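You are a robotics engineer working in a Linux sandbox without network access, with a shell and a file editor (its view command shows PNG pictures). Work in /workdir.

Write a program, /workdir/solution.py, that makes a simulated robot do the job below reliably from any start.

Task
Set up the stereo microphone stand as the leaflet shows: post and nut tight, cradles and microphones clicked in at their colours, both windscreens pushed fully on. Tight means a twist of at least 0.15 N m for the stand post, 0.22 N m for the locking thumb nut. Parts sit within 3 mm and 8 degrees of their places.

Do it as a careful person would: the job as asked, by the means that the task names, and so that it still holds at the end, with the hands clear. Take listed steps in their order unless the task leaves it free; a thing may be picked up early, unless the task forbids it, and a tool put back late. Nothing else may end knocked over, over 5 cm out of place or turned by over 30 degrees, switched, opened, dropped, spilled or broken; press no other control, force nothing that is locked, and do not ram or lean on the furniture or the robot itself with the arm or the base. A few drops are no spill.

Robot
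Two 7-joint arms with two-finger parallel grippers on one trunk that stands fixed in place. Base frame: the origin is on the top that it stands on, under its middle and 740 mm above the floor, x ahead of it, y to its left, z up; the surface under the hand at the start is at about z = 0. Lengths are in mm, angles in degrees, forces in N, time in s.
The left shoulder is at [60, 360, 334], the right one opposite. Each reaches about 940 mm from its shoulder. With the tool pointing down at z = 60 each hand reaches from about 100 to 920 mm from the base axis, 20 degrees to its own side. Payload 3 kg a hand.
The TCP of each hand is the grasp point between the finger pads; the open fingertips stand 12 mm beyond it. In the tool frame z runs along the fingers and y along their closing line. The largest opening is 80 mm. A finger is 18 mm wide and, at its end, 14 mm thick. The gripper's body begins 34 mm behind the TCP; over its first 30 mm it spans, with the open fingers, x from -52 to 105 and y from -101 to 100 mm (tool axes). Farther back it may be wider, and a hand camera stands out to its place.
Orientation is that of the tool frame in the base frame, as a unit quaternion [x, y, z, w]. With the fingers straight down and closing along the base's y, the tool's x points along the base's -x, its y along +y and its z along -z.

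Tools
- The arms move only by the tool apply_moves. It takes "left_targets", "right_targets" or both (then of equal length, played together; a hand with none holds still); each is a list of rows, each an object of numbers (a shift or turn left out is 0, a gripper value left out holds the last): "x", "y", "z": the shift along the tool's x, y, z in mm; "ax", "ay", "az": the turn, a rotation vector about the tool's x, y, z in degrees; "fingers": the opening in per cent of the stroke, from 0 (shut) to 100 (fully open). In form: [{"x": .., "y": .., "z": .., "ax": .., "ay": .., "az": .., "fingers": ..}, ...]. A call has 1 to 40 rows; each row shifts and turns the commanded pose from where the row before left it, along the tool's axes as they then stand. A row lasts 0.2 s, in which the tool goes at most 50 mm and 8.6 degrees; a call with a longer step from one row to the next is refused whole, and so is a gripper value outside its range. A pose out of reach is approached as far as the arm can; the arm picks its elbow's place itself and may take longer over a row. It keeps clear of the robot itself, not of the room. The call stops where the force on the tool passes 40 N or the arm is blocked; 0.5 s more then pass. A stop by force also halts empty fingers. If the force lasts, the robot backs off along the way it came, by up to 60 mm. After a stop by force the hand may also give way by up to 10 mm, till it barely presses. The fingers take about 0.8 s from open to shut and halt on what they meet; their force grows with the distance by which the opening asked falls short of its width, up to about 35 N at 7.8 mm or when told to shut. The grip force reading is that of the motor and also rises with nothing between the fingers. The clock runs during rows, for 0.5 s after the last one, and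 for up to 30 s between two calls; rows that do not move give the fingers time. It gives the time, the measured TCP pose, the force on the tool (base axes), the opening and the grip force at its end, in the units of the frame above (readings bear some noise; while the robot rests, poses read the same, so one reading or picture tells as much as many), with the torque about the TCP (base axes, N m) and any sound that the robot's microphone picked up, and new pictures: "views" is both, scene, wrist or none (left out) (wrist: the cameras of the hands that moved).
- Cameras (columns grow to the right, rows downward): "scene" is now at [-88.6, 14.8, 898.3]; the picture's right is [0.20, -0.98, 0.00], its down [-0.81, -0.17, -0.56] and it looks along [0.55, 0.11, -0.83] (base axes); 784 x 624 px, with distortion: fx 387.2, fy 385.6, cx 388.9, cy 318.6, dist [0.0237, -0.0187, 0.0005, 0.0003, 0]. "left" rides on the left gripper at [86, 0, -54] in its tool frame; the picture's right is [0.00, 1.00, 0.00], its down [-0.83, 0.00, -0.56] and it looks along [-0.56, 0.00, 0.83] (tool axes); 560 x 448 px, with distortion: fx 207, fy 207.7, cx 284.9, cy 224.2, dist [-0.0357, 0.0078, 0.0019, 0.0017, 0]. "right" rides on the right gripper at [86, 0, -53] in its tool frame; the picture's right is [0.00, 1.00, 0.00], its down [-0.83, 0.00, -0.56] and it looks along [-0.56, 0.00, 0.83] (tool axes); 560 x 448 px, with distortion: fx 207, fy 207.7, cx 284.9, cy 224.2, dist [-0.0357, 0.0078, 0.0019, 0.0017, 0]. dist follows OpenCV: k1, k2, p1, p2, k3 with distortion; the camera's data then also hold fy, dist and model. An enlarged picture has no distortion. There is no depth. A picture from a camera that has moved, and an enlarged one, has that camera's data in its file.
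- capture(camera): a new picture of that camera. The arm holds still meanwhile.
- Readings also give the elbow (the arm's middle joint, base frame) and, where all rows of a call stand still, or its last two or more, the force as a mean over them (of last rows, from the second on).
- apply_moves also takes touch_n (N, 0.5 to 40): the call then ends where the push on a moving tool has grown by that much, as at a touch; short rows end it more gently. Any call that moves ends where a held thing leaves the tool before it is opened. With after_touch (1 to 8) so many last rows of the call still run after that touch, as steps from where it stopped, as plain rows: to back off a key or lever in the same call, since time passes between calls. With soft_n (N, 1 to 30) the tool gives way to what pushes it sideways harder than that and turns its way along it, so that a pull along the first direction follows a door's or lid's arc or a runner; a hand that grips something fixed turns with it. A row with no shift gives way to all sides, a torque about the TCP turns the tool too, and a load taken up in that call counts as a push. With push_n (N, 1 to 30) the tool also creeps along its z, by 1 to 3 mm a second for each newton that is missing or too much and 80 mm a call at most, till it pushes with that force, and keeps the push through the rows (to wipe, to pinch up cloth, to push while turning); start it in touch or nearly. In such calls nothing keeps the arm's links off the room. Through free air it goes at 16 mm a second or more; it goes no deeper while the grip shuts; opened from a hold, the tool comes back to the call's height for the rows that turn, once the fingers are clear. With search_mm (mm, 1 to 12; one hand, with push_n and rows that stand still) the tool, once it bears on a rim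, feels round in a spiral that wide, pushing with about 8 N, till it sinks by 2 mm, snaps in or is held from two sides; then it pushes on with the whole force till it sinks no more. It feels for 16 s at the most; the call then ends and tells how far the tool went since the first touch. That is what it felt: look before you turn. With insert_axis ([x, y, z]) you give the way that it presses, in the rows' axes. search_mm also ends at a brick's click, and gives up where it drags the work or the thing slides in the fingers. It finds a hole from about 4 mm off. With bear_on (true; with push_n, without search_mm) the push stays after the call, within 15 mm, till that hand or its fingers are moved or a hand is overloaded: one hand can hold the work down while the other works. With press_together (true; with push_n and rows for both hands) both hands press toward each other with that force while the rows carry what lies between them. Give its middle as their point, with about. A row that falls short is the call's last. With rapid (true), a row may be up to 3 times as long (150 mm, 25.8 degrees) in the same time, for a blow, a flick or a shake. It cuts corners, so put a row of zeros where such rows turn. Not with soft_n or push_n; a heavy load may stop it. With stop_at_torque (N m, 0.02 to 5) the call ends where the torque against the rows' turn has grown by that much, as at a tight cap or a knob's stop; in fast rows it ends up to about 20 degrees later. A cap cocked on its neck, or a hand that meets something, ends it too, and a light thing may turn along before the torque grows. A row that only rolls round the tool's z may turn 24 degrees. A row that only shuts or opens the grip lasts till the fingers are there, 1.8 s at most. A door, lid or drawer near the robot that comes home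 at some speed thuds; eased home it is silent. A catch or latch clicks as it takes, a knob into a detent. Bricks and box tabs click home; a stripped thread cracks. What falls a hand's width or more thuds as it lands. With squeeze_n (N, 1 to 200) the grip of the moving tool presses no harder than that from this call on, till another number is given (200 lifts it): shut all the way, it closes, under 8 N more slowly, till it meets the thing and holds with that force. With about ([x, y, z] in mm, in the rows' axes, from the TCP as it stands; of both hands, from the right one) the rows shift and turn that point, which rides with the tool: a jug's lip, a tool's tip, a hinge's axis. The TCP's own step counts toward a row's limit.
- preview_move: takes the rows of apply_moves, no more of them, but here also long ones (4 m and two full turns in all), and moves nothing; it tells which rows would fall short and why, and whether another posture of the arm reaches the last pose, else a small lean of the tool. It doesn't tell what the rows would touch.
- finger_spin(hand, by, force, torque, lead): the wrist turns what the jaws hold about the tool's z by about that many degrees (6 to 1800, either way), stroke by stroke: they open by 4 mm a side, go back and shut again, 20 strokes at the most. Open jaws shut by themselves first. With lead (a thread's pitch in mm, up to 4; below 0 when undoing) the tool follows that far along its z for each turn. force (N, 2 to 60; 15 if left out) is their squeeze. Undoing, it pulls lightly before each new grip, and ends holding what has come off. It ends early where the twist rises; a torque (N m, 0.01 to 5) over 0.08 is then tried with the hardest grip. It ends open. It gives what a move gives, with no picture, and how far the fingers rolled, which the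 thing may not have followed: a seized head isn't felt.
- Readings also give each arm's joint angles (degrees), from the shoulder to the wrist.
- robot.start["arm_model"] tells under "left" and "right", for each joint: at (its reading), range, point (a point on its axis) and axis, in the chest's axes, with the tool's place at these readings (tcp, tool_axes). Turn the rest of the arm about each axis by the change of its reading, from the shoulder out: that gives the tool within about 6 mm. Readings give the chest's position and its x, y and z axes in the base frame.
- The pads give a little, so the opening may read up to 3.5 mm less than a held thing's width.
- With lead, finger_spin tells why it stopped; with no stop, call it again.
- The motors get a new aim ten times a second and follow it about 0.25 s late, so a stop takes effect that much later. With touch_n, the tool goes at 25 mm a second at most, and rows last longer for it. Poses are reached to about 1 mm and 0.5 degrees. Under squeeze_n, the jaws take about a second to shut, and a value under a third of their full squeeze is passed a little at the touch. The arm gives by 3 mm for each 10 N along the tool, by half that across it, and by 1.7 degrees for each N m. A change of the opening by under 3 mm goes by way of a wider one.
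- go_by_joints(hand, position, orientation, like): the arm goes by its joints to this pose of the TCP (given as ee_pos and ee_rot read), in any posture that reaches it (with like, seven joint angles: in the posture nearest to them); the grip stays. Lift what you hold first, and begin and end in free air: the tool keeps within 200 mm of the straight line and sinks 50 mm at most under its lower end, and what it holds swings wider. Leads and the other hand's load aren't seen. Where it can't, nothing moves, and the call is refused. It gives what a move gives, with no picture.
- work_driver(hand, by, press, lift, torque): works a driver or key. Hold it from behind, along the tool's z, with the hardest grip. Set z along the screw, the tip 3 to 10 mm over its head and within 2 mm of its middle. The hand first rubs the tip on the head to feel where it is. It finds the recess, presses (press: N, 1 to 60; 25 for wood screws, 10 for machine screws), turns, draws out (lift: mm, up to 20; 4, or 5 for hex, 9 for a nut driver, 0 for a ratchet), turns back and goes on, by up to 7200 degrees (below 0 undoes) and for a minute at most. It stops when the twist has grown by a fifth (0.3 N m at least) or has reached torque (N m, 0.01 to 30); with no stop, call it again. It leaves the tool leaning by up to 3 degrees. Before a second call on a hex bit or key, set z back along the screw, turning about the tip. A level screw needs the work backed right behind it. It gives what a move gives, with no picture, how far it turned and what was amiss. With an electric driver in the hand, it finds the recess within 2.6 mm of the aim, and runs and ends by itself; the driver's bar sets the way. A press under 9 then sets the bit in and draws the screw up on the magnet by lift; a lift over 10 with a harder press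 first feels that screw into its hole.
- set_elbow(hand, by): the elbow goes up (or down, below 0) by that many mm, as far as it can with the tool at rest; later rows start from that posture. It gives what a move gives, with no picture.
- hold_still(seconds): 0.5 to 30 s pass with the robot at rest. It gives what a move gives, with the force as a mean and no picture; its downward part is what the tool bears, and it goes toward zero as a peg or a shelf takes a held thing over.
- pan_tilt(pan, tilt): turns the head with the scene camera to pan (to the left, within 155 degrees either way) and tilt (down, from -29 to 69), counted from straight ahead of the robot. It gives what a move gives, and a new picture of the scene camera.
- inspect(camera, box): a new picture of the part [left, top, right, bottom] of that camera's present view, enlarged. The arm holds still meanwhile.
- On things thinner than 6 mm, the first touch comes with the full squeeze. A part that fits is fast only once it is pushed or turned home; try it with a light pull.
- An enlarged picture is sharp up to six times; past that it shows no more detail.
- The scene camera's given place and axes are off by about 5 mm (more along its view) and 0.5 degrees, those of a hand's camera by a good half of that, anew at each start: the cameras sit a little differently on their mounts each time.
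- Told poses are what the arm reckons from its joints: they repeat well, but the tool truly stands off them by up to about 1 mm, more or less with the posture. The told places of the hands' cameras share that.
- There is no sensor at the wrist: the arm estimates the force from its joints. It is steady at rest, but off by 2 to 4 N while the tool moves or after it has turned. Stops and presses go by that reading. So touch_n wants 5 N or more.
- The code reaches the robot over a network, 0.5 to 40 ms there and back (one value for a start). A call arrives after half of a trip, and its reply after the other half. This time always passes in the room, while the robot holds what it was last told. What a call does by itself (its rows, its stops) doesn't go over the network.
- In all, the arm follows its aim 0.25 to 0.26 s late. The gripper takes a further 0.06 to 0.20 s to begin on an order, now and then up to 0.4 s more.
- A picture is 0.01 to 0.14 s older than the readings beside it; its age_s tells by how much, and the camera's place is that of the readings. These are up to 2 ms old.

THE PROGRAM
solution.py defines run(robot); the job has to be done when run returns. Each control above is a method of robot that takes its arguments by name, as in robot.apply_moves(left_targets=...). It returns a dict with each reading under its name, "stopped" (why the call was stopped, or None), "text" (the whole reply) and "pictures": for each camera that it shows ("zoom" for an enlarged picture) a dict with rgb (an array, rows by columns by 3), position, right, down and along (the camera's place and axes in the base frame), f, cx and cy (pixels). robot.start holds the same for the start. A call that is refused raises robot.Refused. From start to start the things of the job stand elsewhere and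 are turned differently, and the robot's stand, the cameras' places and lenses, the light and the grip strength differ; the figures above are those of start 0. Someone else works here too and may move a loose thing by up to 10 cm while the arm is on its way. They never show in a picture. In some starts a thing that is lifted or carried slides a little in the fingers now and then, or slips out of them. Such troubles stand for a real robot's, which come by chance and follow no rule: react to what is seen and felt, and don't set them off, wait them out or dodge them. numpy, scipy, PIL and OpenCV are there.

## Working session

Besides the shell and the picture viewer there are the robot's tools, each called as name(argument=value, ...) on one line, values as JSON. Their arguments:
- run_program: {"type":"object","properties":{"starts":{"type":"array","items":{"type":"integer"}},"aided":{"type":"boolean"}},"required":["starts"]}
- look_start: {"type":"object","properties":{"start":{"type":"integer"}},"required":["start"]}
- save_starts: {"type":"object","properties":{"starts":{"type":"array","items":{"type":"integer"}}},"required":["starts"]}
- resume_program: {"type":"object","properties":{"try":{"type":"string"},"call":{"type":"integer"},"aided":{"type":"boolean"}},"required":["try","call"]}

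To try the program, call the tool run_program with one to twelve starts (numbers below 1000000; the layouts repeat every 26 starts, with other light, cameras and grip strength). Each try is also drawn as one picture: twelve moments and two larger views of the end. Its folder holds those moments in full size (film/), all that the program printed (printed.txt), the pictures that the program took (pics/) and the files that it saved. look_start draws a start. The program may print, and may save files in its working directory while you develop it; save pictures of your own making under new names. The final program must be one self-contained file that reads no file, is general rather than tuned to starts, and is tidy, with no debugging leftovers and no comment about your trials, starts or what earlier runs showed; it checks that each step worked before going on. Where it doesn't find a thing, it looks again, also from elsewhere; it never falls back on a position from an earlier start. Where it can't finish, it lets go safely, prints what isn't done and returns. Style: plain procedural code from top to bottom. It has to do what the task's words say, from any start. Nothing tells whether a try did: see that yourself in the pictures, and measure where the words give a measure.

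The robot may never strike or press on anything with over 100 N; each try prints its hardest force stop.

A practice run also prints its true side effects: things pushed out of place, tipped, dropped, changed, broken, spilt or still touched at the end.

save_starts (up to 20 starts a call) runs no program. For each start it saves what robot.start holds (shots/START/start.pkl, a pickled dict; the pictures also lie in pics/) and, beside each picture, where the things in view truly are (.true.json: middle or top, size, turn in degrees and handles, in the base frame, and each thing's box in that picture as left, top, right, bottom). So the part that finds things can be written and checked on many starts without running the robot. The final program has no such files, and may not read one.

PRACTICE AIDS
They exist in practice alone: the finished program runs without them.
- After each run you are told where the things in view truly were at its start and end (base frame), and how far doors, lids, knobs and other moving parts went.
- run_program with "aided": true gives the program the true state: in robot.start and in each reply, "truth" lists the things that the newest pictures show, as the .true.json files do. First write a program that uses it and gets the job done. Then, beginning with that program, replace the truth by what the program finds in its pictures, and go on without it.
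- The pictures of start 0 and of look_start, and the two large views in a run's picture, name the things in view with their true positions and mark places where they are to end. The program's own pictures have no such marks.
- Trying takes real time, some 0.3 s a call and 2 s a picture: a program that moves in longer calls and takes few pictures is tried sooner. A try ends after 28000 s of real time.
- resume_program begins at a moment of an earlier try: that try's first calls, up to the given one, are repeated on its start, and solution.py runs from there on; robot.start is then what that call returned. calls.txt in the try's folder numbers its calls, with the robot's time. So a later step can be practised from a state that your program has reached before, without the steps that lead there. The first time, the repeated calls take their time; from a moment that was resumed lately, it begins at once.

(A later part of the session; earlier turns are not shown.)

run_program(starts=[109,110,111,112,113,114,115,116,117,118,119,120], aided=true)

```text
start 109: the program ran to its end; ended at 1433 s after 874 calls; force stops 0; side effects: none; picture: runs/033_start109/film.png
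truly, at the start (base frame, mm): microphone stand foot middle [455.0, 4.0, 30.0], turned -97.0 degrees; damping ring middle [465.0, 301.0, 14.0], turned -75.0 degrees; stereo bar middle [398.0, 200.0, 31.0], turned 90.0 degrees; foam windscreen middle [414.0, -317.0, 32.0], turned 90.0 degrees; foam windscreen middle [414.0, -257.0, 32.0], turned 90.0 degrees; stand post middle [393.0, -190.0, 71.0], turned 90.0 degrees; locking thumb nut middle [542.0, 212.0, 17.0], turned -149.0 degrees; microphone cradle middle [519.0, 325.0, 28.0], turned 15.0 degrees; white banded microphone middle [540.0, -254.0, 31.0], turned 90.0 degrees; microphone cradle middle [478.0, 164.0, 28.0], turned -11.0 degrees; red banded microphone middle [547.0, -359.0, 23.0], turned -4.0 degrees; microphone caddy middle [483.0, -250.0, 19.0], turned 90.0 degrees; microphone project board middle [503.0, -30.0, 5.0], turned 90.0 degrees; bar rest middle [398.0, 200.0, 15.0], turned 90.0 degrees; green patch plug middle [371.0, -471.0, 7.0], turned 71.0 degrees; green patch plug middle [371.0, -519.0, 7.0], turned -71.0 degrees
truly, at the end (base frame, mm): microphone stand foot middle [456.0, 4.0, 30.0], turned -97.0 degrees; damping ring middle [456.0, 4.0, 134.0], turned -148.0 degrees; stereo bar middle [456.0, 3.0, 148.0], turned -28.0 degrees; foam windscreen middle [496.0, -81.0, 179.0], turned -28.0 degrees; foam windscreen middle [364.0, -12.0, 179.0], turned -28.0 degrees; stand post middle [456.0, 4.0, 96.0], turned 98.0 degrees; locking thumb nut middle [456.0, 4.0, 154.0], turned -111.0 degrees; microphone cradle middle [390.0, 38.0, 166.0], turned -28.0 degrees; white banded microphone middle [389.0, 36.0, 180.0], turned -28.0 degrees; microphone cradle middle [522.0, -32.0, 166.0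], turned -28.0 degrees; red banded microphone middle [522.0, -33.0, 180.0], turned -28.0 degrees; green patch plug middle [371.0, -471.0, 7.0], turned 71.0 degrees; green patch plug middle [371.0, -519.0, 7.0], turned -71.0 degrees; microphone caddy middle [483.0, -250.0, 19.0], turned 90.0 degrees; green synthesiser lead middle [262.0, -495.0, 3.0]; bar rest middle [398.0, 200.0, 15.0], turned 90.0 degrees
The post is on.
The ring is on.
The bar is on.
The nut is on.
The red cradle is on.
The white cradle is on.
The red microphone is on.
The white microphone is on.
The first windscreen is on.
Setback: the second windscreen does not go on.
The second windscreen is on.
The stand is set up.
calls 874 clock 1433.1 real 3259 cpu 262

start 110: the program ran to its end; ended at 1158 s after 653 calls; force stops 0; side effects: none; picture: runs/033_start110/film.png
truly, at the start (base frame, mm): microphone stand foot middle [468.0, -30.0, 30.0], turned 90.0 degrees; damping ring middle [556.0, 267.0, 14.0], turned -27.0 degrees; stereo bar middle [398.0, 200.0, 31.0], turned 90.0 degrees; foam windscreen middle [414.0, -317.0, 32.0], turned 90.0 degrees; foam windscreen middle [414.0, -257.0, 32.0], turned 90.0 degrees; stand post middle [393.0, -190.0, 71.0], turned 90.0 degrees; locking thumb nut middle [511.0, 101.0, 17.0], turned -31.0 degrees; microphone cradle middle [469.0, 258.0, 28.0], turned 110.0 degrees; white banded microphone middle [599.0, -236.0, 24.0], turned -103.0 degrees; microphone cradle middle [452.0, 92.0, 28.0], turned 43.0 degrees; red banded microphone middle [566.0, -372.0, 19.0], turned 93.0 degrees; microphone caddy middle [483.0, -250.0, 19.0], turned 90.0 degrees; bar rest middle [398.0, 200.0, 15.0], turned 90.0 degrees; microphone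 project board middle [503.0, -30.0, 5.0], turned 90.0 degrees; green patch plug middle [371.0, -471.0, 7.0], turned 71.0 degrees; green patch plug middle [371.0, -519.0, 7.0], turned -71.0 degrees
truly, at the end (base frame, mm): microphone stand foot middle [468.0, -31.0, 30.0], turned 90.0 degrees; damping ring middle [469.0, -30.0, 134.0], turned -68.0 degrees; stereo bar middle [469.0, -31.0, 148.0], turned -25.0 degrees; foam windscreen middle [513.0, -114.0, 179.0], turned -25.0 degrees; foam windscreen middle [378.0, -51.0, 179.0], turned -24.0 degrees; stand post middle [468.0, -31.0, 96.0], turned 101.0 degrees; locking thumb nut middle [468.0, -31.0, 154.0], turned -124.0 degrees; microphone cradle middle [401.0, 0.0, 166.0], turned -25.0 degrees; white banded microphone middle [400.0, -1.0, 180.0], turned -25.0 degrees; microphone cradle middle [537.0, -63.0, 166.0], turned -25.0 degrees; red banded microphone middle [536.0, -65.0, 180.0], turned -25.0 degrees; green patch plug middle [371.0, -471.0, 7.0], turned 71.0 degrees; green patch plug middle [371.0, -519.0, 7.0], turned -71.0 degrees; microphone caddy middle [483.0, -250.0, 19.0], turned 90.0 degrees; green synthesiser lead middle [262.0, -495.0, 3.0]; bar rest middle [398.0, 200.0, 15.0], turned 90.0 degrees
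The post is on.
The ring is on.
The bar is on.
The nut is on.
The red cradle is on.
The white cradle is on.
The red microphone is on.
The white microphone is on.
The first windscreen is on.
The second windscreen is on.
The stand is set up.
calls 653 clock 1158.4 real 2797 cpu 259

start 111: the program ran to its end; ended at 1313 s after 759 calls; force stops 0; side effects: none; picture: runs/033_start111/film.png
truly, at the start (base frame, mm): microphone stand foot middle [517.0, 67.0, 30.0], turned 86.0 degrees; damping ring middle [378.0, 164.0, 14.0], turned -91.0 degrees; stereo bar middle [406.0, 314.0, 31.0], turned 90.0 degrees; foam windscreen middle [426.0, -203.0, 32.0], turned 91.0 degrees; foam windscreen middle [425.0, -143.0, 32.0], turned 91.0 degrees; stand post middle [404.0, -76.0, 71.0], turned 90.0 degrees; locking thumb nut middle [546.0, 309.0, 17.0], turned 90.0 degrees; microphone cradle middle [488.0, 401.0, 28.0], turned -109.0 degrees; white banded microphone middle [583.0, -105.0, 24.0], turned -56.0 degrees; microphone cradle middle [529.0, 219.0, 28.0], turned 156.0 degrees; red banded microphone middle [570.0, -241.0, 23.0], turned 37.0 degrees; bar rest middle [406.0, 314.0, 15.0], turned 90.0 degrees; microphone caddy middle [494.0, -135.0, 19.0], turned 90.0 degrees; microphone project board middle [513.0, 85.0, 5.0], turned 90.0 degrees; green patch plug middle [371.0, -371.0, 7.0], turned 71.0 degrees; green patch plug middle [371.0, -419.0, 7.0], turned -71.0 degrees
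truly, at the end (base frame, mm): microphone stand foot middle [517.0, 67.0, 30.0], turned 85.0 degrees; damping ring middle [517.0, 67.0, 134.0], turned 34.0 degrees; stereo bar middle [518.0, 66.0, 148.0], turned -26.0 degrees; foam windscreen middle [561.0, -17.0, 179.0], turned -26.0 degrees; foam windscreen middle [426.0, 49.0, 179.0], turned -26.0 degrees; stand post middle [517.0, 67.0, 96.0], turned 83.0 degrees; locking thumb nut middle [517.0, 67.0, 154.0], turned 103.0 degrees; microphone cradle middle [450.0, 99.0, 166.0], turned -26.0 degrees; white banded microphone middle [450.0, 98.0, 180.0], turned -26.0 degrees; microphone cradle middle [585.0, 33.0, 166.0], turned -26.0 degrees; red banded microphone middle [584.0, 32.0, 180.0], turned -26.0 degrees; green patch plug middle [371.0, -419.0, 7.0], turned -71.0 degrees; green patch plug middle [371.0, -371.0, 7.0], turned 71.0 degrees; bar rest middle [406.0, 314.0, 15.0], turned 90.0 degrees; green synthesiser lead middle [262.0, -395.0, 3.0]; microphone caddy middle [494.0, -136.0, 19.0], turned 91.0 degrees
The post is on.
The ring is on.
The bar is on.
The nut is on.
The red cradle is on.
The white cradle is on.
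The red microphone is on.
The white microphone is on.
The first windscreen is on.
The second windscreen is on.
The stand is set up.
calls 759 clock 1313.1 real 3040 cpu 268

start 112: the program ran to its end; ended at 1054 s after 588 calls; force stops 0; side effects: none; picture: runs/033_start112/film.png
truly, at the start (base frame, mm): microphone stand foot middle [468.0, 70.0, 30.0], turned 90.0 degrees; damping ring middle [533.0, 205.0, 14.0], turned -123.0 degrees; stereo bar middle [398.0, 300.0, 31.0], turned 90.0 degrees; foam windscreen middle [414.0, -217.0, 32.0], turned 90.0 degrees; foam windscreen middle [414.0, -157.0, 32.0], turned 90.0 degrees; stand post middle [393.0, -90.0, 71.0], turned 90.0 degrees; locking thumb nut middle [585.0, 294.0, 17.0], turned 81.0 degrees; microphone cradle middle [474.0, 382.0, 28.0], turned 54.0 degrees; white banded microphone middle [599.0, -113.0, 24.0], turned -111.0 degrees; microphone cradle middle [505.0, 268.0, 28.0], turned 111.0 degrees; red banded microphone middle [565.0, -247.0, 24.0], turned -131.0 degrees; microphone caddy middle [483.0, -150.0, 19.0], turned 90.0 degrees; bar rest middle [398.0, 300.0, 15.0], turned 90.0 degrees; microphone project board middle [503.0, 70.0, 5.0], turned 90.0 degrees; green patch plug middle [371.0, -371.0, 7.0], turned 71.0 degrees
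truly, at the end (base frame, mm): microphone stand foot middle [469.0, 70.0, 30.0], turned 90.0 degrees; damping ring middle [469.0, 70.0, 134.0], turned -111.0 degrees; stereo bar middle [469.0, 69.0, 148.0], turned -34.0 degrees; foam windscreen middle [500.0, -20.0, 179.0], turned -34.0 degrees; foam windscreen middle [374.0, 64.0, 179.0], turned -34.0 degrees; stand post middle [469.0, 70.0, 96.0], turned 93.0 degrees; locking thumb nut middle [469.0, 70.0, 154.0], turned 42.0 degrees; microphone cradle middle [406.0, 110.0, 166.0], turned -34.0 degrees; white banded microphone middle [405.0, 109.0, 180.0], turned -35.0 degrees; microphone cradle middle [531.0, 27.0, 166.0], turned -34.0 degrees; red banded microphone middle [530.0, 26.0, 180.0], turned -34.0 degrees; green patch plug middle [371.0, -419.0, 7.0], turned -71.0 degrees; green patch plug middle [371.0, -371.0, 7.0], turned 71.0 degrees; bar rest middle [398.0, 300.0, 15.0], turned 90.0 degrees; green synthesiser lead middle [262.0, -395.0, 3.0]; microphone caddy middle [483.0, -150.0, 19.0], turned 90.0 degrees
The post is on.
The ring is on.
The bar is on.
The nut is on.
The red cradle is on.
The white cradle is on.
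The red microphone is on.
The white microphone is on.
The first windscreen is on.
The second windscreen is on.
The stand is set up.
calls 588 clock 1054.0 real 2593 cpu 243

start 113: the program ran to its end; ended at 1198 s after 697 calls; force stops 0; side effects: none; picture: runs/033_start113/film.png
truly, at the start (base frame, mm): microphone stand foot middle [474.0, 44.0, 30.0], turned -11.0 degrees; damping ring middle [595.0, 280.0, 14.0], turned 35.0 degrees; stereo bar middle [410.0, 247.0, 31.0], turned 89.0 degrees; foam windscreen middle [420.0, -270.0, 32.0], turned 90.0 degrees; foam windscreen middle [421.0, -210.0, 32.0], turned 90.0 degrees; stand post middle [400.0, -143.0, 71.0], turned 89.0 degrees; locking thumb nut middle [654.0, 204.0, 17.0], turned 126.0 degrees; microphone cradle middle [475.0, 272.0, 28.0], turned 56.0 degrees; white banded microphone middle [578.0, -163.0, 24.0], turned -36.0 degrees; microphone cradle middle [514.0, 205.0, 28.0], turned -104.0 degrees; red banded microphone middle [561.0, -296.0, 24.0], turned -91.0 degrees; bar rest middle [410.0, 247.0, 15.0], turned 89.0 degrees; microphone project board middle [512.0, 16.0, 5.0], turned 89.0 degrees; microphone caddy middle [490.0, -204.0, 19.0], turned 89.0 degrees; microphone stand leaflet middle [214.0, 32.0, 133.0], turned 89.0 degrees
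truly, at the end (base frame, mm): microphone stand foot middle [474.0, 43.0, 30.0], turned -11.0 degrees; damping ring middle [474.0, 44.0, 134.0], turned 20.0 degrees; stereo bar middle [474.0, 44.0, 148.0], turned 1.0 degrees; foam windscreen middle [400.0, -13.0, 179.0], turned 1.0 degrees; foam windscreen middle [550.0, -10.0, 179.0], turned 1.0 degrees; stand post middle [474.0, 43.0, 96.0], turned 109.0 degrees; locking thumb nut middle [474.0, 43.0, 154.0], turned 92.0 degrees; microphone cradle middle [399.0, 43.0, 166.0], turned 1.0 degrees; white banded microphone middle [399.0, 41.0, 180.0], turned 1.0 degrees; microphone cradle middle [549.0, 46.0, 166.0], turned 1.0 degrees; red banded microphone middle [549.0, 44.0, 180.0], turned 1.0 degrees; green patch plug middle [371.0, -421.0, 7.0], turned 71.0 degrees; green patch plug middle [371.0, -469.0, 7.0], turned -71.0 degrees; bar rest middle [410.0, 247.0, 15.0], turned 89.0 degrees; green synthesiser lead middle [262.0, -445.0, 3.0]; microphone caddy middle [490.0, -204.0, 19.0], turned 89.0 degrees
The post is on.
The ring is on.
The bar is on.
The nut is on.
The red cradle is on.
The white cradle is on.
The red microphone is on.
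The white microphone is on.
The first windscreen is on.
The second windscreen is on.
The stand is set up.
calls 697 clock 1197.5 real 2731 cpu 239

start 114: the program ran to its end; ended at 1181 s after 635 calls; force stops 0; side effects: none; picture: runs/033_start114/film.png
truly, at the start (base frame, mm): microphone stand foot middle [471.0, 73.0, 30.0], turned 90.0 degrees; damping ring middle [576.0, 128.0, 14.0], turned 121.0 degrees; stereo bar middle [403.0, 304.0, 31.0], turned 90.0 degrees; foam windscreen middle [415.0, -213.0, 32.0], turned 90.0 degrees; foam windscreen middle [415.0, -153.0, 32.0], turned 90.0 degrees; stand post middle [395.0, -86.0, 71.0], turned 90.0 degrees; locking thumb nut middle [630.0, 258.0, 17.0], turned -114.0 degrees; microphone cradle middle [484.0, 411.0, 28.0], turned -39.0 degrees; white banded microphone middle [570.0, -105.0, 24.0], turned -50.0 degrees; microphone cradle middle [520.0, 324.0, 28.0], turned 129.0 degrees; red banded microphone middle [568.0, -268.0, 23.0], turned 16.0 degrees; microphone caddy middle [484.0, -147.0, 19.0], turned 90.0 degrees; bar rest middle [403.0, 304.0, 15.0], turned 90.0 degrees; microphone project board middle [506.0, 73.0, 5.0], turned 90.0 degrees; green patch plug middle [371.0, -371.0, 7.0], turned 71.0 degrees; green patch plug middle [371.0, -419.0, 7.0], turned -71.0 degrees
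truly, at the end (base frame, mm): microphone stand foot middle [471.0, 73.0, 30.0], turned 89.0 degrees; damping ring middle [471.0, 73.0, 134.0], turned 102.0 degrees; stereo bar middle [472.0, 73.0, 148.0], turned -33.0 degrees; foam windscreen middle [504.0, -15.0, 179.0], turned -34.0 degrees; foam windscreen middle [379.0, 68.0, 179.0], turned -34.0 degrees; stand post middle [471.0, 73.0, 96.0], turned 92.0 degrees; locking thumb nut middle [471.0, 73.0, 154.0], turned -168.0 degrees; microphone cradle middle [410.0, 114.0, 166.0], turned -34.0 degrees; white banded microphone middle [409.0, 113.0, 180.0], turned -34.0 degrees; microphone cradle middle [535.0, 32.0, 166.0], turned -33.0 degrees; red banded microphone middle [534.0, 30.0, 180.0], turned -34.0 degrees; green patch plug middle [371.0, -419.0, 7.0], turned -71.0 degrees; green patch plug middle [371.0, -371.0, 7.0], turned 71.0 degrees; bar rest middle [403.0, 304.0, 15.0], turned 90.0 degrees; green synthesiser lead middle [262.0, -395.0, 3.0]; microphone caddy middle [484.0, -147.0, 19.0], turned 90.0 degrees
The post is on.
The ring is on.
The bar is on.
The nut is on.
The red cradle is on.
The white cradle is on.
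The red microphone is on.
The white microphone is on.
The first windscreen is on.
The second windscreen is on.
The stand is set up.
calls 635 clock 1180.8 real 2780 cpu 262

start 115: the program ran to its end; ended at 1105 s after 609 calls; force stops 0; side effects: none; picture: runs/033_start115/film.png
truly, at the start (base frame, mm): microphone stand foot middle [546.0, -44.0, 30.0], turned -97.0 degrees; damping ring middle [648.0, 130.0, 14.0], turned 96.0 degrees; stereo bar middle [398.0, 200.0, 31.0], turned 90.0 degrees; foam windscreen middle [414.0, -317.0, 32.0], turned 90.0 degrees; foam windscreen middle [414.0, -257.0, 32.0], turned 90.0 degrees; stand post middle [393.0, -190.0, 71.0], turned 90.0 degrees; locking thumb nut middle [594.0, 191.0, 17.0], turned -65.0 degrees; microphone cradle middle [470.0, 224.0, 28.0], turned -40.0 degrees; white banded microphone middle [598.0, -224.0, 24.0], turned 33.0 degrees; microphone cradle middle [469.0, 73.0, 28.0], turned -110.0 degrees; red banded microphone middle [529.0, -426.0, 19.0], turned 74.0 degrees; microphone caddy middle [483.0, -250.0, 19.0], turned 90.0 degrees; green patch plug middle [371.0, -471.0, 7.0], turned 71.0 degrees; green patch plug middle [371.0, -519.0, 7.0], turned -71.0 degrees; bar rest middle [398.0, 200.0, 15.0], turned 90.0 degrees; green synthesiser lead middle [262.0, -495.0, 3.0]
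truly, at the end (base frame, mm): microphone stand foot middle [546.0, -44.0, 30.0], turned -97.0 degrees; damping ring middle [546.0, -44.0, 134.0], turned 69.0 degrees; stereo bar middle [547.0, -44.0, 148.0], turned -11.0 degrees; foam windscreen middle [610.0, -114.0, 179.0], turned -11.0 degrees; foam windscreen middle [463.0, -84.0, 179.0], turned -11.0 degrees; stand post middle [546.0, -44.0, 96.0], turned 94.0 degrees; locking thumb nut middle [546.0, -44.0, 154.0], turned -114.0 degrees; microphone cradle middle [473.0, -29.0, 166.0], turned -11.0 degrees; white banded microphone middle [473.0, -31.0, 180.0], turned -11.0 degrees; microphone cradle middle [620.0, -58.0, 166.0], turned -11.0 degrees; red banded microphone middle [620.0, -60.0, 180.0], turned -11.0 degrees; green patch plug middle [371.0, -471.0, 7.0], turned 71.0 degrees; green patch plug middle [371.0, -519.0, 7.0], turned -71.0 degrees; microphone caddy middle [483.0, -250.0, 19.0], turned 90.0 degrees; green synthesiser lead middle [262.0, -495.0, 3.0]; bar rest middle [398.0, 200.0, 15.0], turned 90.0 degrees
The post is on.
The ring is on.
The bar is on.
The nut is on.
The red cradle is on.
The white cradle is on.
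The red microphone is on.
The white microphone is on.
The first windscreen is on.
The second windscreen is on.
The stand is set up.
calls 609 clock 1104.8 real 2629 cpu 239

start 116: the program ran to its end; ended at 1084 s after 615 calls; force stops 0; side effects: none; picture: runs/033_start116/film.png
truly, at the start (base frame, mm): microphone stand foot middle [522.0, 35.0, 30.0], turned 90.0 degrees; damping ring middle [525.0, 184.0, 14.0], turned 170.0 degrees; stereo bar middle [450.0, 264.0, 31.0], turned 90.0 degrees; foam windscreen middle [470.0, -252.0, 32.0], turned 91.0 degrees; foam windscreen middle [470.0, -192.0, 32.0], turned 91.0 degrees; stand post middle [448.0, -126.0, 71.0], turned 90.0 degrees; locking thumb nut middle [584.0, 147.0, 17.0], turned -179.0 degrees; microphone cradle middle [559.0, 369.0, 28.0], turned -17.0 degrees; white banded microphone middle [596.0, -188.0, 31.0], turned 90.0 degrees; microphone cradle middle [545.0, 302.0, 28.0], turned 38.0 degrees; red banded microphone middle [591.0, -360.0, 19.0], turned 72.0 degrees; bar rest middle [450.0, 264.0, 15.0], turned 90.0 degrees; microphone caddy middle [539.0, -185.0, 19.0], turned 90.0 degrees; green patch plug middle [421.0, -421.0, 7.0], turned 71.0 degrees; microphone project board middle [557.0, 35.0, 5.0], turned 90.0 degrees; green patch plug middle [421.0, -469.0, 7.0], turned -71.0 degrees
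truly, at the end (base frame, mm): microphone stand foot middle [522.0, 34.0, 30.0], turned 90.0 degrees; damping ring middle [523.0, 34.0, 134.0], turned 180.0 degrees; stereo bar middle [523.0, 33.0, 148.0], turned -20.0 degrees; foam windscreen middle [574.0, -45.0, 179.0], turned -20.0 degrees; foam windscreen middle [433.0, 7.0, 179.0], turned -21.0 degrees; stand post middle [522.0, 34.0, 96.0], turned 102.0 degrees; locking thumb nut middle [522.0, 34.0, 154.0], turned -147.0 degrees; microphone cradle middle [453.0, 60.0, 166.0], turned -20.0 degrees; white banded microphone middle [452.0, 58.0, 180.0], turned -21.0 degrees; microphone cradle middle [593.0, 7.0, 166.0], turned -20.0 degrees; red banded microphone middle [593.0, 5.0, 180.0], turned -20.0 degrees; green patch plug middle [421.0, -421.0, 7.0], turned 71.0 degrees; green patch plug middle [421.0, -469.0, 7.0], turned -71.0 degrees; green synthesiser lead middle [312.0, -445.0, 3.0]; bar rest middle [450.0, 264.0, 15.0], turned 90.0 degrees; microphone caddy middle [539.0, -185.0, 19.0], turned 90.0 degrees
The post is on.
The ring is on.
The bar is on.
The nut is on.
The red cradle is on.
The white cradle is on.
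The red microphone is on.
The white microphone is on.
The first windscreen is on.
The second windscreen is on.
The stand is set up.
calls 615 clock 1084.4 real 2681 cpu 245

start 117: the program ran to its end; ended at 1256 s after 696 calls; force stops 0; side effects: none; picture: runs/033_start117/film.png
truly, at the start (base frame, mm): microphone stand foot middle [518.0, 70.0, 30.0], turned 90.0 degrees; damping ring middle [410.0, 176.0, 14.0], turned -103.0 degrees; stereo bar middle [448.0, 300.0, 31.0], turned 90.0 degrees; foam windscreen middle [464.0, -217.0, 32.0], turned 90.0 degrees; foam windscreen middle [464.0, -157.0, 32.0], turned 90.0 degrees; stand post middle [443.0, -90.0, 71.0], turned 90.0 degrees; locking thumb nut middle [704.0, 215.0, 17.0], turned -43.0 degrees; microphone cradle middle [557.0, 290.0, 28.0], turned 76.0 degrees; white banded microphone middle [583.0, -108.0, 24.0], turned 120.0 degrees; microphone cradle middle [536.0, 211.0, 28.0], turned -112.0 degrees; red banded microphone middle [693.0, -194.0, 19.0], turned -176.0 degrees; microphone caddy middle [533.0, -150.0, 19.0], turned 90.0 degrees; bar rest middle [448.0, 300.0, 15.0], turned 90.0 degrees; green patch plug middle [421.0, -371.0, 7.0], turned 71.0 degrees; green patch plug middle [421.0, -419.0, 7.0], turned -71.0 degrees; microphone project board middle [553.0, 70.0, 5.0], turned 90.0 degrees
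truly, at the end (base frame, mm): microphone stand foot middle [519.0, 70.0, 30.0], turned 90.0 degrees; damping ring middle [518.0, 70.0, 134.0], turned 18.0 degrees; stereo bar middle [519.0, 70.0, 148.0], turned -28.0 degrees; foam windscreen middle [427.0, 57.0, 179.0], turned -28.0 degrees; foam windscreen middle [559.0, -14.0, 179.0], turned -28.0 degrees; stand post middle [519.0, 70.0, 96.0], turned 98.0 degrees; locking thumb nut middle [519.0, 70.0, 154.0], turned -93.0 degrees; microphone cradle middle [453.0, 106.0, 166.0], turned -28.0 degrees; white banded microphone middle [452.0, 104.0, 180.0], turned -28.0 degrees; microphone cradle middle [585.0, 35.0, 166.0], turned -29.0 degrees; red banded microphone middle [584.0, 33.0, 180.0], turned -28.0 degrees; green patch plug middle [421.0, -419.0, 7.0], turned -71.0 degrees; green patch plug middle [421.0, -371.0, 7.0], turned 71.0 degrees; bar rest middle [448.0, 300.0, 15.0], turned 90.0 degrees; green synthesiser lead middle [312.0, -395.0, 3.0]; microphone caddy middle [534.0, -147.0, 19.0], turned 89.0 degrees
The post is on.
The ring is on.
The bar is on.
Setback: the nut has moved.
The nut is on.
The red cradle is on.
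The white cradle is on.
The red microphone is on.
The white microphone is on.
The first windscreen is on.
The second windscreen is on.
The stand is set up.
calls 696 clock 1255.6 real 3026 cpu 380

start 118: the program ran to its end; ended at 1157 s after 613 calls; force stops 0; side effects: none; picture: runs/033_start118/film.png
truly, at the start (base frame, mm): microphone stand foot middle [638.0, 70.0, 30.0], turned -147.0 degrees; damping ring middle [700.0, 225.0, 14.0], turned 110.0 degrees; stereo bar middle [448.0, 300.0, 31.0], turned 90.0 degrees; foam windscreen middle [464.0, -217.0, 32.0], turned 90.0 degrees; foam windscreen middle [464.0, -157.0, 32.0], turned 90.0 degrees; stand post middle [443.0, -90.0, 71.0], turned 90.0 degrees; locking thumb nut middle [625.0, 328.0, 17.0], turned -41.0 degrees; microphone cradle middle [551.0, 363.0, 28.0], turned 41.0 degrees; white banded microphone middle [580.0, -120.0, 24.0], turned -99.0 degrees; microphone cradle middle [551.0, 235.0, 28.0], turned -1.0 degrees; red banded microphone middle [575.0, -255.0, 23.0], turned 1.0 degrees; microphone caddy middle [533.0, -150.0, 19.0], turned 90.0 degrees; bar rest middle [448.0, 300.0, 15.0], turned 90.0 degrees; microphone project board middle [553.0, 70.0, 5.0], turned 90.0 degrees; green patch plug middle [421.0, -371.0, 7.0], turned 71.0 degrees; microphone stand leaflet middle [280.0, 46.0, 133.0], turned 90.0 degrees
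truly, at the end (base frame, mm): microphone stand foot middle [638.0, 70.0, 30.0], turned -147.0 degrees; damping ring middle [639.0, 69.0, 134.0], turned 100.0 degrees; stereo bar middle [639.0, 69.0, 148.0], turned -10.0 degrees; foam windscreen middle [556.0, 27.0, 179.0], turned -10.0 degrees; foam windscreen middle [703.0, 1.0, 179.0], turned -10.0 degrees; stand post middle [638.0, 70.0, 96.0], turned 96.0 degrees; locking thumb nut middle [638.0, 70.0, 154.0], turned -95.0 degrees; microphone cradle middle [565.0, 82.0, 166.0], turned -10.0 degrees; white banded microphone middle [565.0, 80.0, 180.0], turned -10.0 degrees; microphone cradle middle [713.0, 57.0, 166.0], turned -10.0 degrees; red banded microphone middle [713.0, 55.0, 180.0], turned -10.0 degrees; green patch plug middle [421.0, -419.0, 7.0], turned -71.0 degrees; green patch plug middle [421.0, -371.0, 7.0], turned 71.0 degrees; bar rest middle [448.0, 300.0, 15.0], turned 90.0 degrees; green synthesiser lead middle [312.0, -395.0, 3.0]; microphone caddy middle [533.0, -151.0, 19.0], turned 90.0 degrees
The post is on.
The ring is on.
The bar is on.
The nut is on.
The red cradle is on.
The white cradle is on.
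The red microphone is on.
Setback: the white microphone slipped out of the fingers.
The white microphone is on.
The first windscreen is on.
The second windscreen is on.
The stand is set up.
calls 613 clock 1156.5 real 2771 cpu 359

start 119: the program ran to its end; ended at 2122 s after 1325 calls; force stops 0; side effects: none; picture: runs/033_start119/film.png
truly, at the start (base frame, mm): microphone stand foot middle [434.0, 100.0, 30.0], turned 4.0 degrees; damping ring middle [640.0, 17.0, 14.0], turned -169.0 degrees; stereo bar middle [398.0, 300.0, 31.0], turned 90.0 degrees; foam windscreen middle [414.0, -217.0, 32.0], turned 90.0 degrees; foam windscreen middle [414.0, -157.0, 32.0], turned 90.0 degrees; stand post middle [393.0, -90.0, 71.0], turned 90.0 degrees; locking thumb nut middle [536.0, 289.0, 17.0], turned -77.0 degrees; microphone cradle middle [474.0, 412.0, 28.0], turned 131.0 degrees; white banded microphone middle [529.0, -118.0, 24.0], turned -96.0 degrees; microphone cradle middle [488.0, 275.0, 28.0], turned 90.0 degrees; red banded microphone middle [521.0, -265.0, 19.0], turned -84.0 degrees; microphone caddy middle [483.0, -150.0, 19.0], turned 90.0 degrees; bar rest middle [398.0, 300.0, 15.0], turned 90.0 degrees; microphone project board middle [503.0, 70.0, 5.0], turned 90.0 degrees; green patch plug middle [371.0, -371.0, 7.0], turned 71.0 degrees; microphone stand leaflet middle [214.0, 86.0, 133.0], turned 87.0 degrees
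truly, at the end (base frame, mm): microphone stand foot middle [434.0, 100.0, 30.0], turned 4.0 degrees; damping ring middle [434.0, 99.0, 134.0], turned -174.0 degrees; stereo bar middle [434.0, 99.0, 148.0], turned -36.0 degrees; foam windscreen middle [460.0, 9.0, 179.0], turned -37.0 degrees; foam windscreen middle [340.0, 98.0, 179.0], turned -36.0 degrees; stand post middle [434.0, 100.0, 96.0], turned 100.0 degrees; locking thumb nut middle [434.0, 100.0, 154.0], turned -131.0 degrees; microphone cradle middle [374.0, 143.0, 166.0], turned -37.0 degrees; white banded microphone middle [372.0, 141.0, 180.0], turned -37.0 degrees; microphone cradle middle [494.0, 54.0, 166.0], turned -37.0 degrees; red banded microphone middle [493.0, 53.0, 180.0], turned -37.0 degrees; green patch plug middle [371.0, -419.0, 7.0], turned -71.0 degrees; green patch plug middle [371.0, -371.0, 7.0], turned 71.0 degrees; bar rest middle [398.0, 300.0, 15.0], turned 90.0 degrees; green synthesiser lead middle [262.0, -395.0, 3.0]; microphone caddy middle [483.0, -150.0, 19.0], turned 90.0 degrees
Setback: the post slipped out of the fingers.
Setback: the post slipped out of the fingers.
The post is on.
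The ring is on.
The bar is on.
The nut is on.
The red cradle is on.
The white cradle is on.
The red microphone is on.
The white microphone is on.
Setback: the first windscreen does not go on.
Setback: the second windscreen does not go on.
The first windscreen is on.
The second windscreen is on.
The stand is set up.
calls 1325 clock 2121.9 real 4765 cpu 395

start 120: the program ran to its end; ended at 1174 s after 670 calls; force stops 0; side effects: none; picture: runs/033_start120/film.png
truly, at the start (base frame, mm): microphone stand foot middle [526.0, 4.0, 30.0], turned 94.0 degrees; damping ring middle [550.0, 187.0, 14.0], turned 59.0 degrees; stereo bar middle [353.0, 216.0, 31.0], turned 91.0 degrees; foam windscreen middle [375.0, -301.0, 32.0], turned 91.0 degrees; foam windscreen middle [375.0, -241.0, 32.0], turned 91.0 degrees; stand post middle [353.0, -174.0, 71.0], turned 91.0 degrees; locking thumb nut middle [577.0, 134.0, 17.0], turned -1.0 degrees; microphone cradle middle [475.0, 334.0, 28.0], turned -64.0 degrees; white banded microphone middle [538.0, -195.0, 24.0], turned -142.0 degrees; microphone cradle middle [467.0, 172.0, 28.0], turned 53.0 degrees; red banded microphone middle [501.0, -296.0, 31.0], turned 91.0 degrees; microphone caddy middle [444.0, -233.0, 19.0], turned 91.0 degrees; microphone project board middle [461.0, -13.0, 5.0], turned 91.0 degrees; bar rest middle [353.0, 216.0, 15.0], turned 91.0 degrees; green patch plug middle [321.0, -471.0, 7.0], turned 71.0 degrees; green patch plug middle [321.0, -519.0, 7.0], turned -71.0 degrees
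truly, at the end (base frame, mm): microphone stand foot middle [525.0, 4.0, 30.0], turned 94.0 degrees; damping ring middle [525.0, 4.0, 134.0], turned 40.0 degrees; stereo bar middle [525.0, 5.0, 148.0], turned -19.0 degrees; foam windscreen middle [436.0, -23.0, 179.0], turned -20.0 degrees; foam windscreen middle [578.0, -73.0, 179.0], turned -19.0 degrees; stand post middle [525.0, 4.0, 96.0], turned 104.0 degrees; locking thumb nut middle [525.0, 4.0, 154.0], turned 4.0 degrees; microphone cradle middle [455.0, 30.0, 166.0], turned -20.0 degrees; white banded microphone middle [454.0, 28.0, 180.0], turned -20.0 degrees; microphone cradle middle [596.0, -20.0, 166.0], turned -20.0 degrees; red banded microphone middle [595.0, -22.0, 180.0], turned -19.0 degrees; green patch plug middle [321.0, -471.0, 7.0], turned 71.0 degrees; green patch plug middle [321.0, -519.0, 7.0], turned -71.0 degrees; microphone caddy middle [444.0, -234.0, 19.0], turned 91.0 degrees; bar rest middle [353.0, 216.0, 15.0], turned 91.0 degrees; green synthesiser lead middle [212.0, -495.0, 3.0]
The post is on.
The ring is on.
The bar is on.
The nut is on.
The red cradle is on.
The white cradle is on.
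The red microphone is on.
The white microphone is on.
The first windscreen is on.
The second windscreen is on.
The stand is set up.
calls 670 clock 1174.1 real 2810 cpu 260
```

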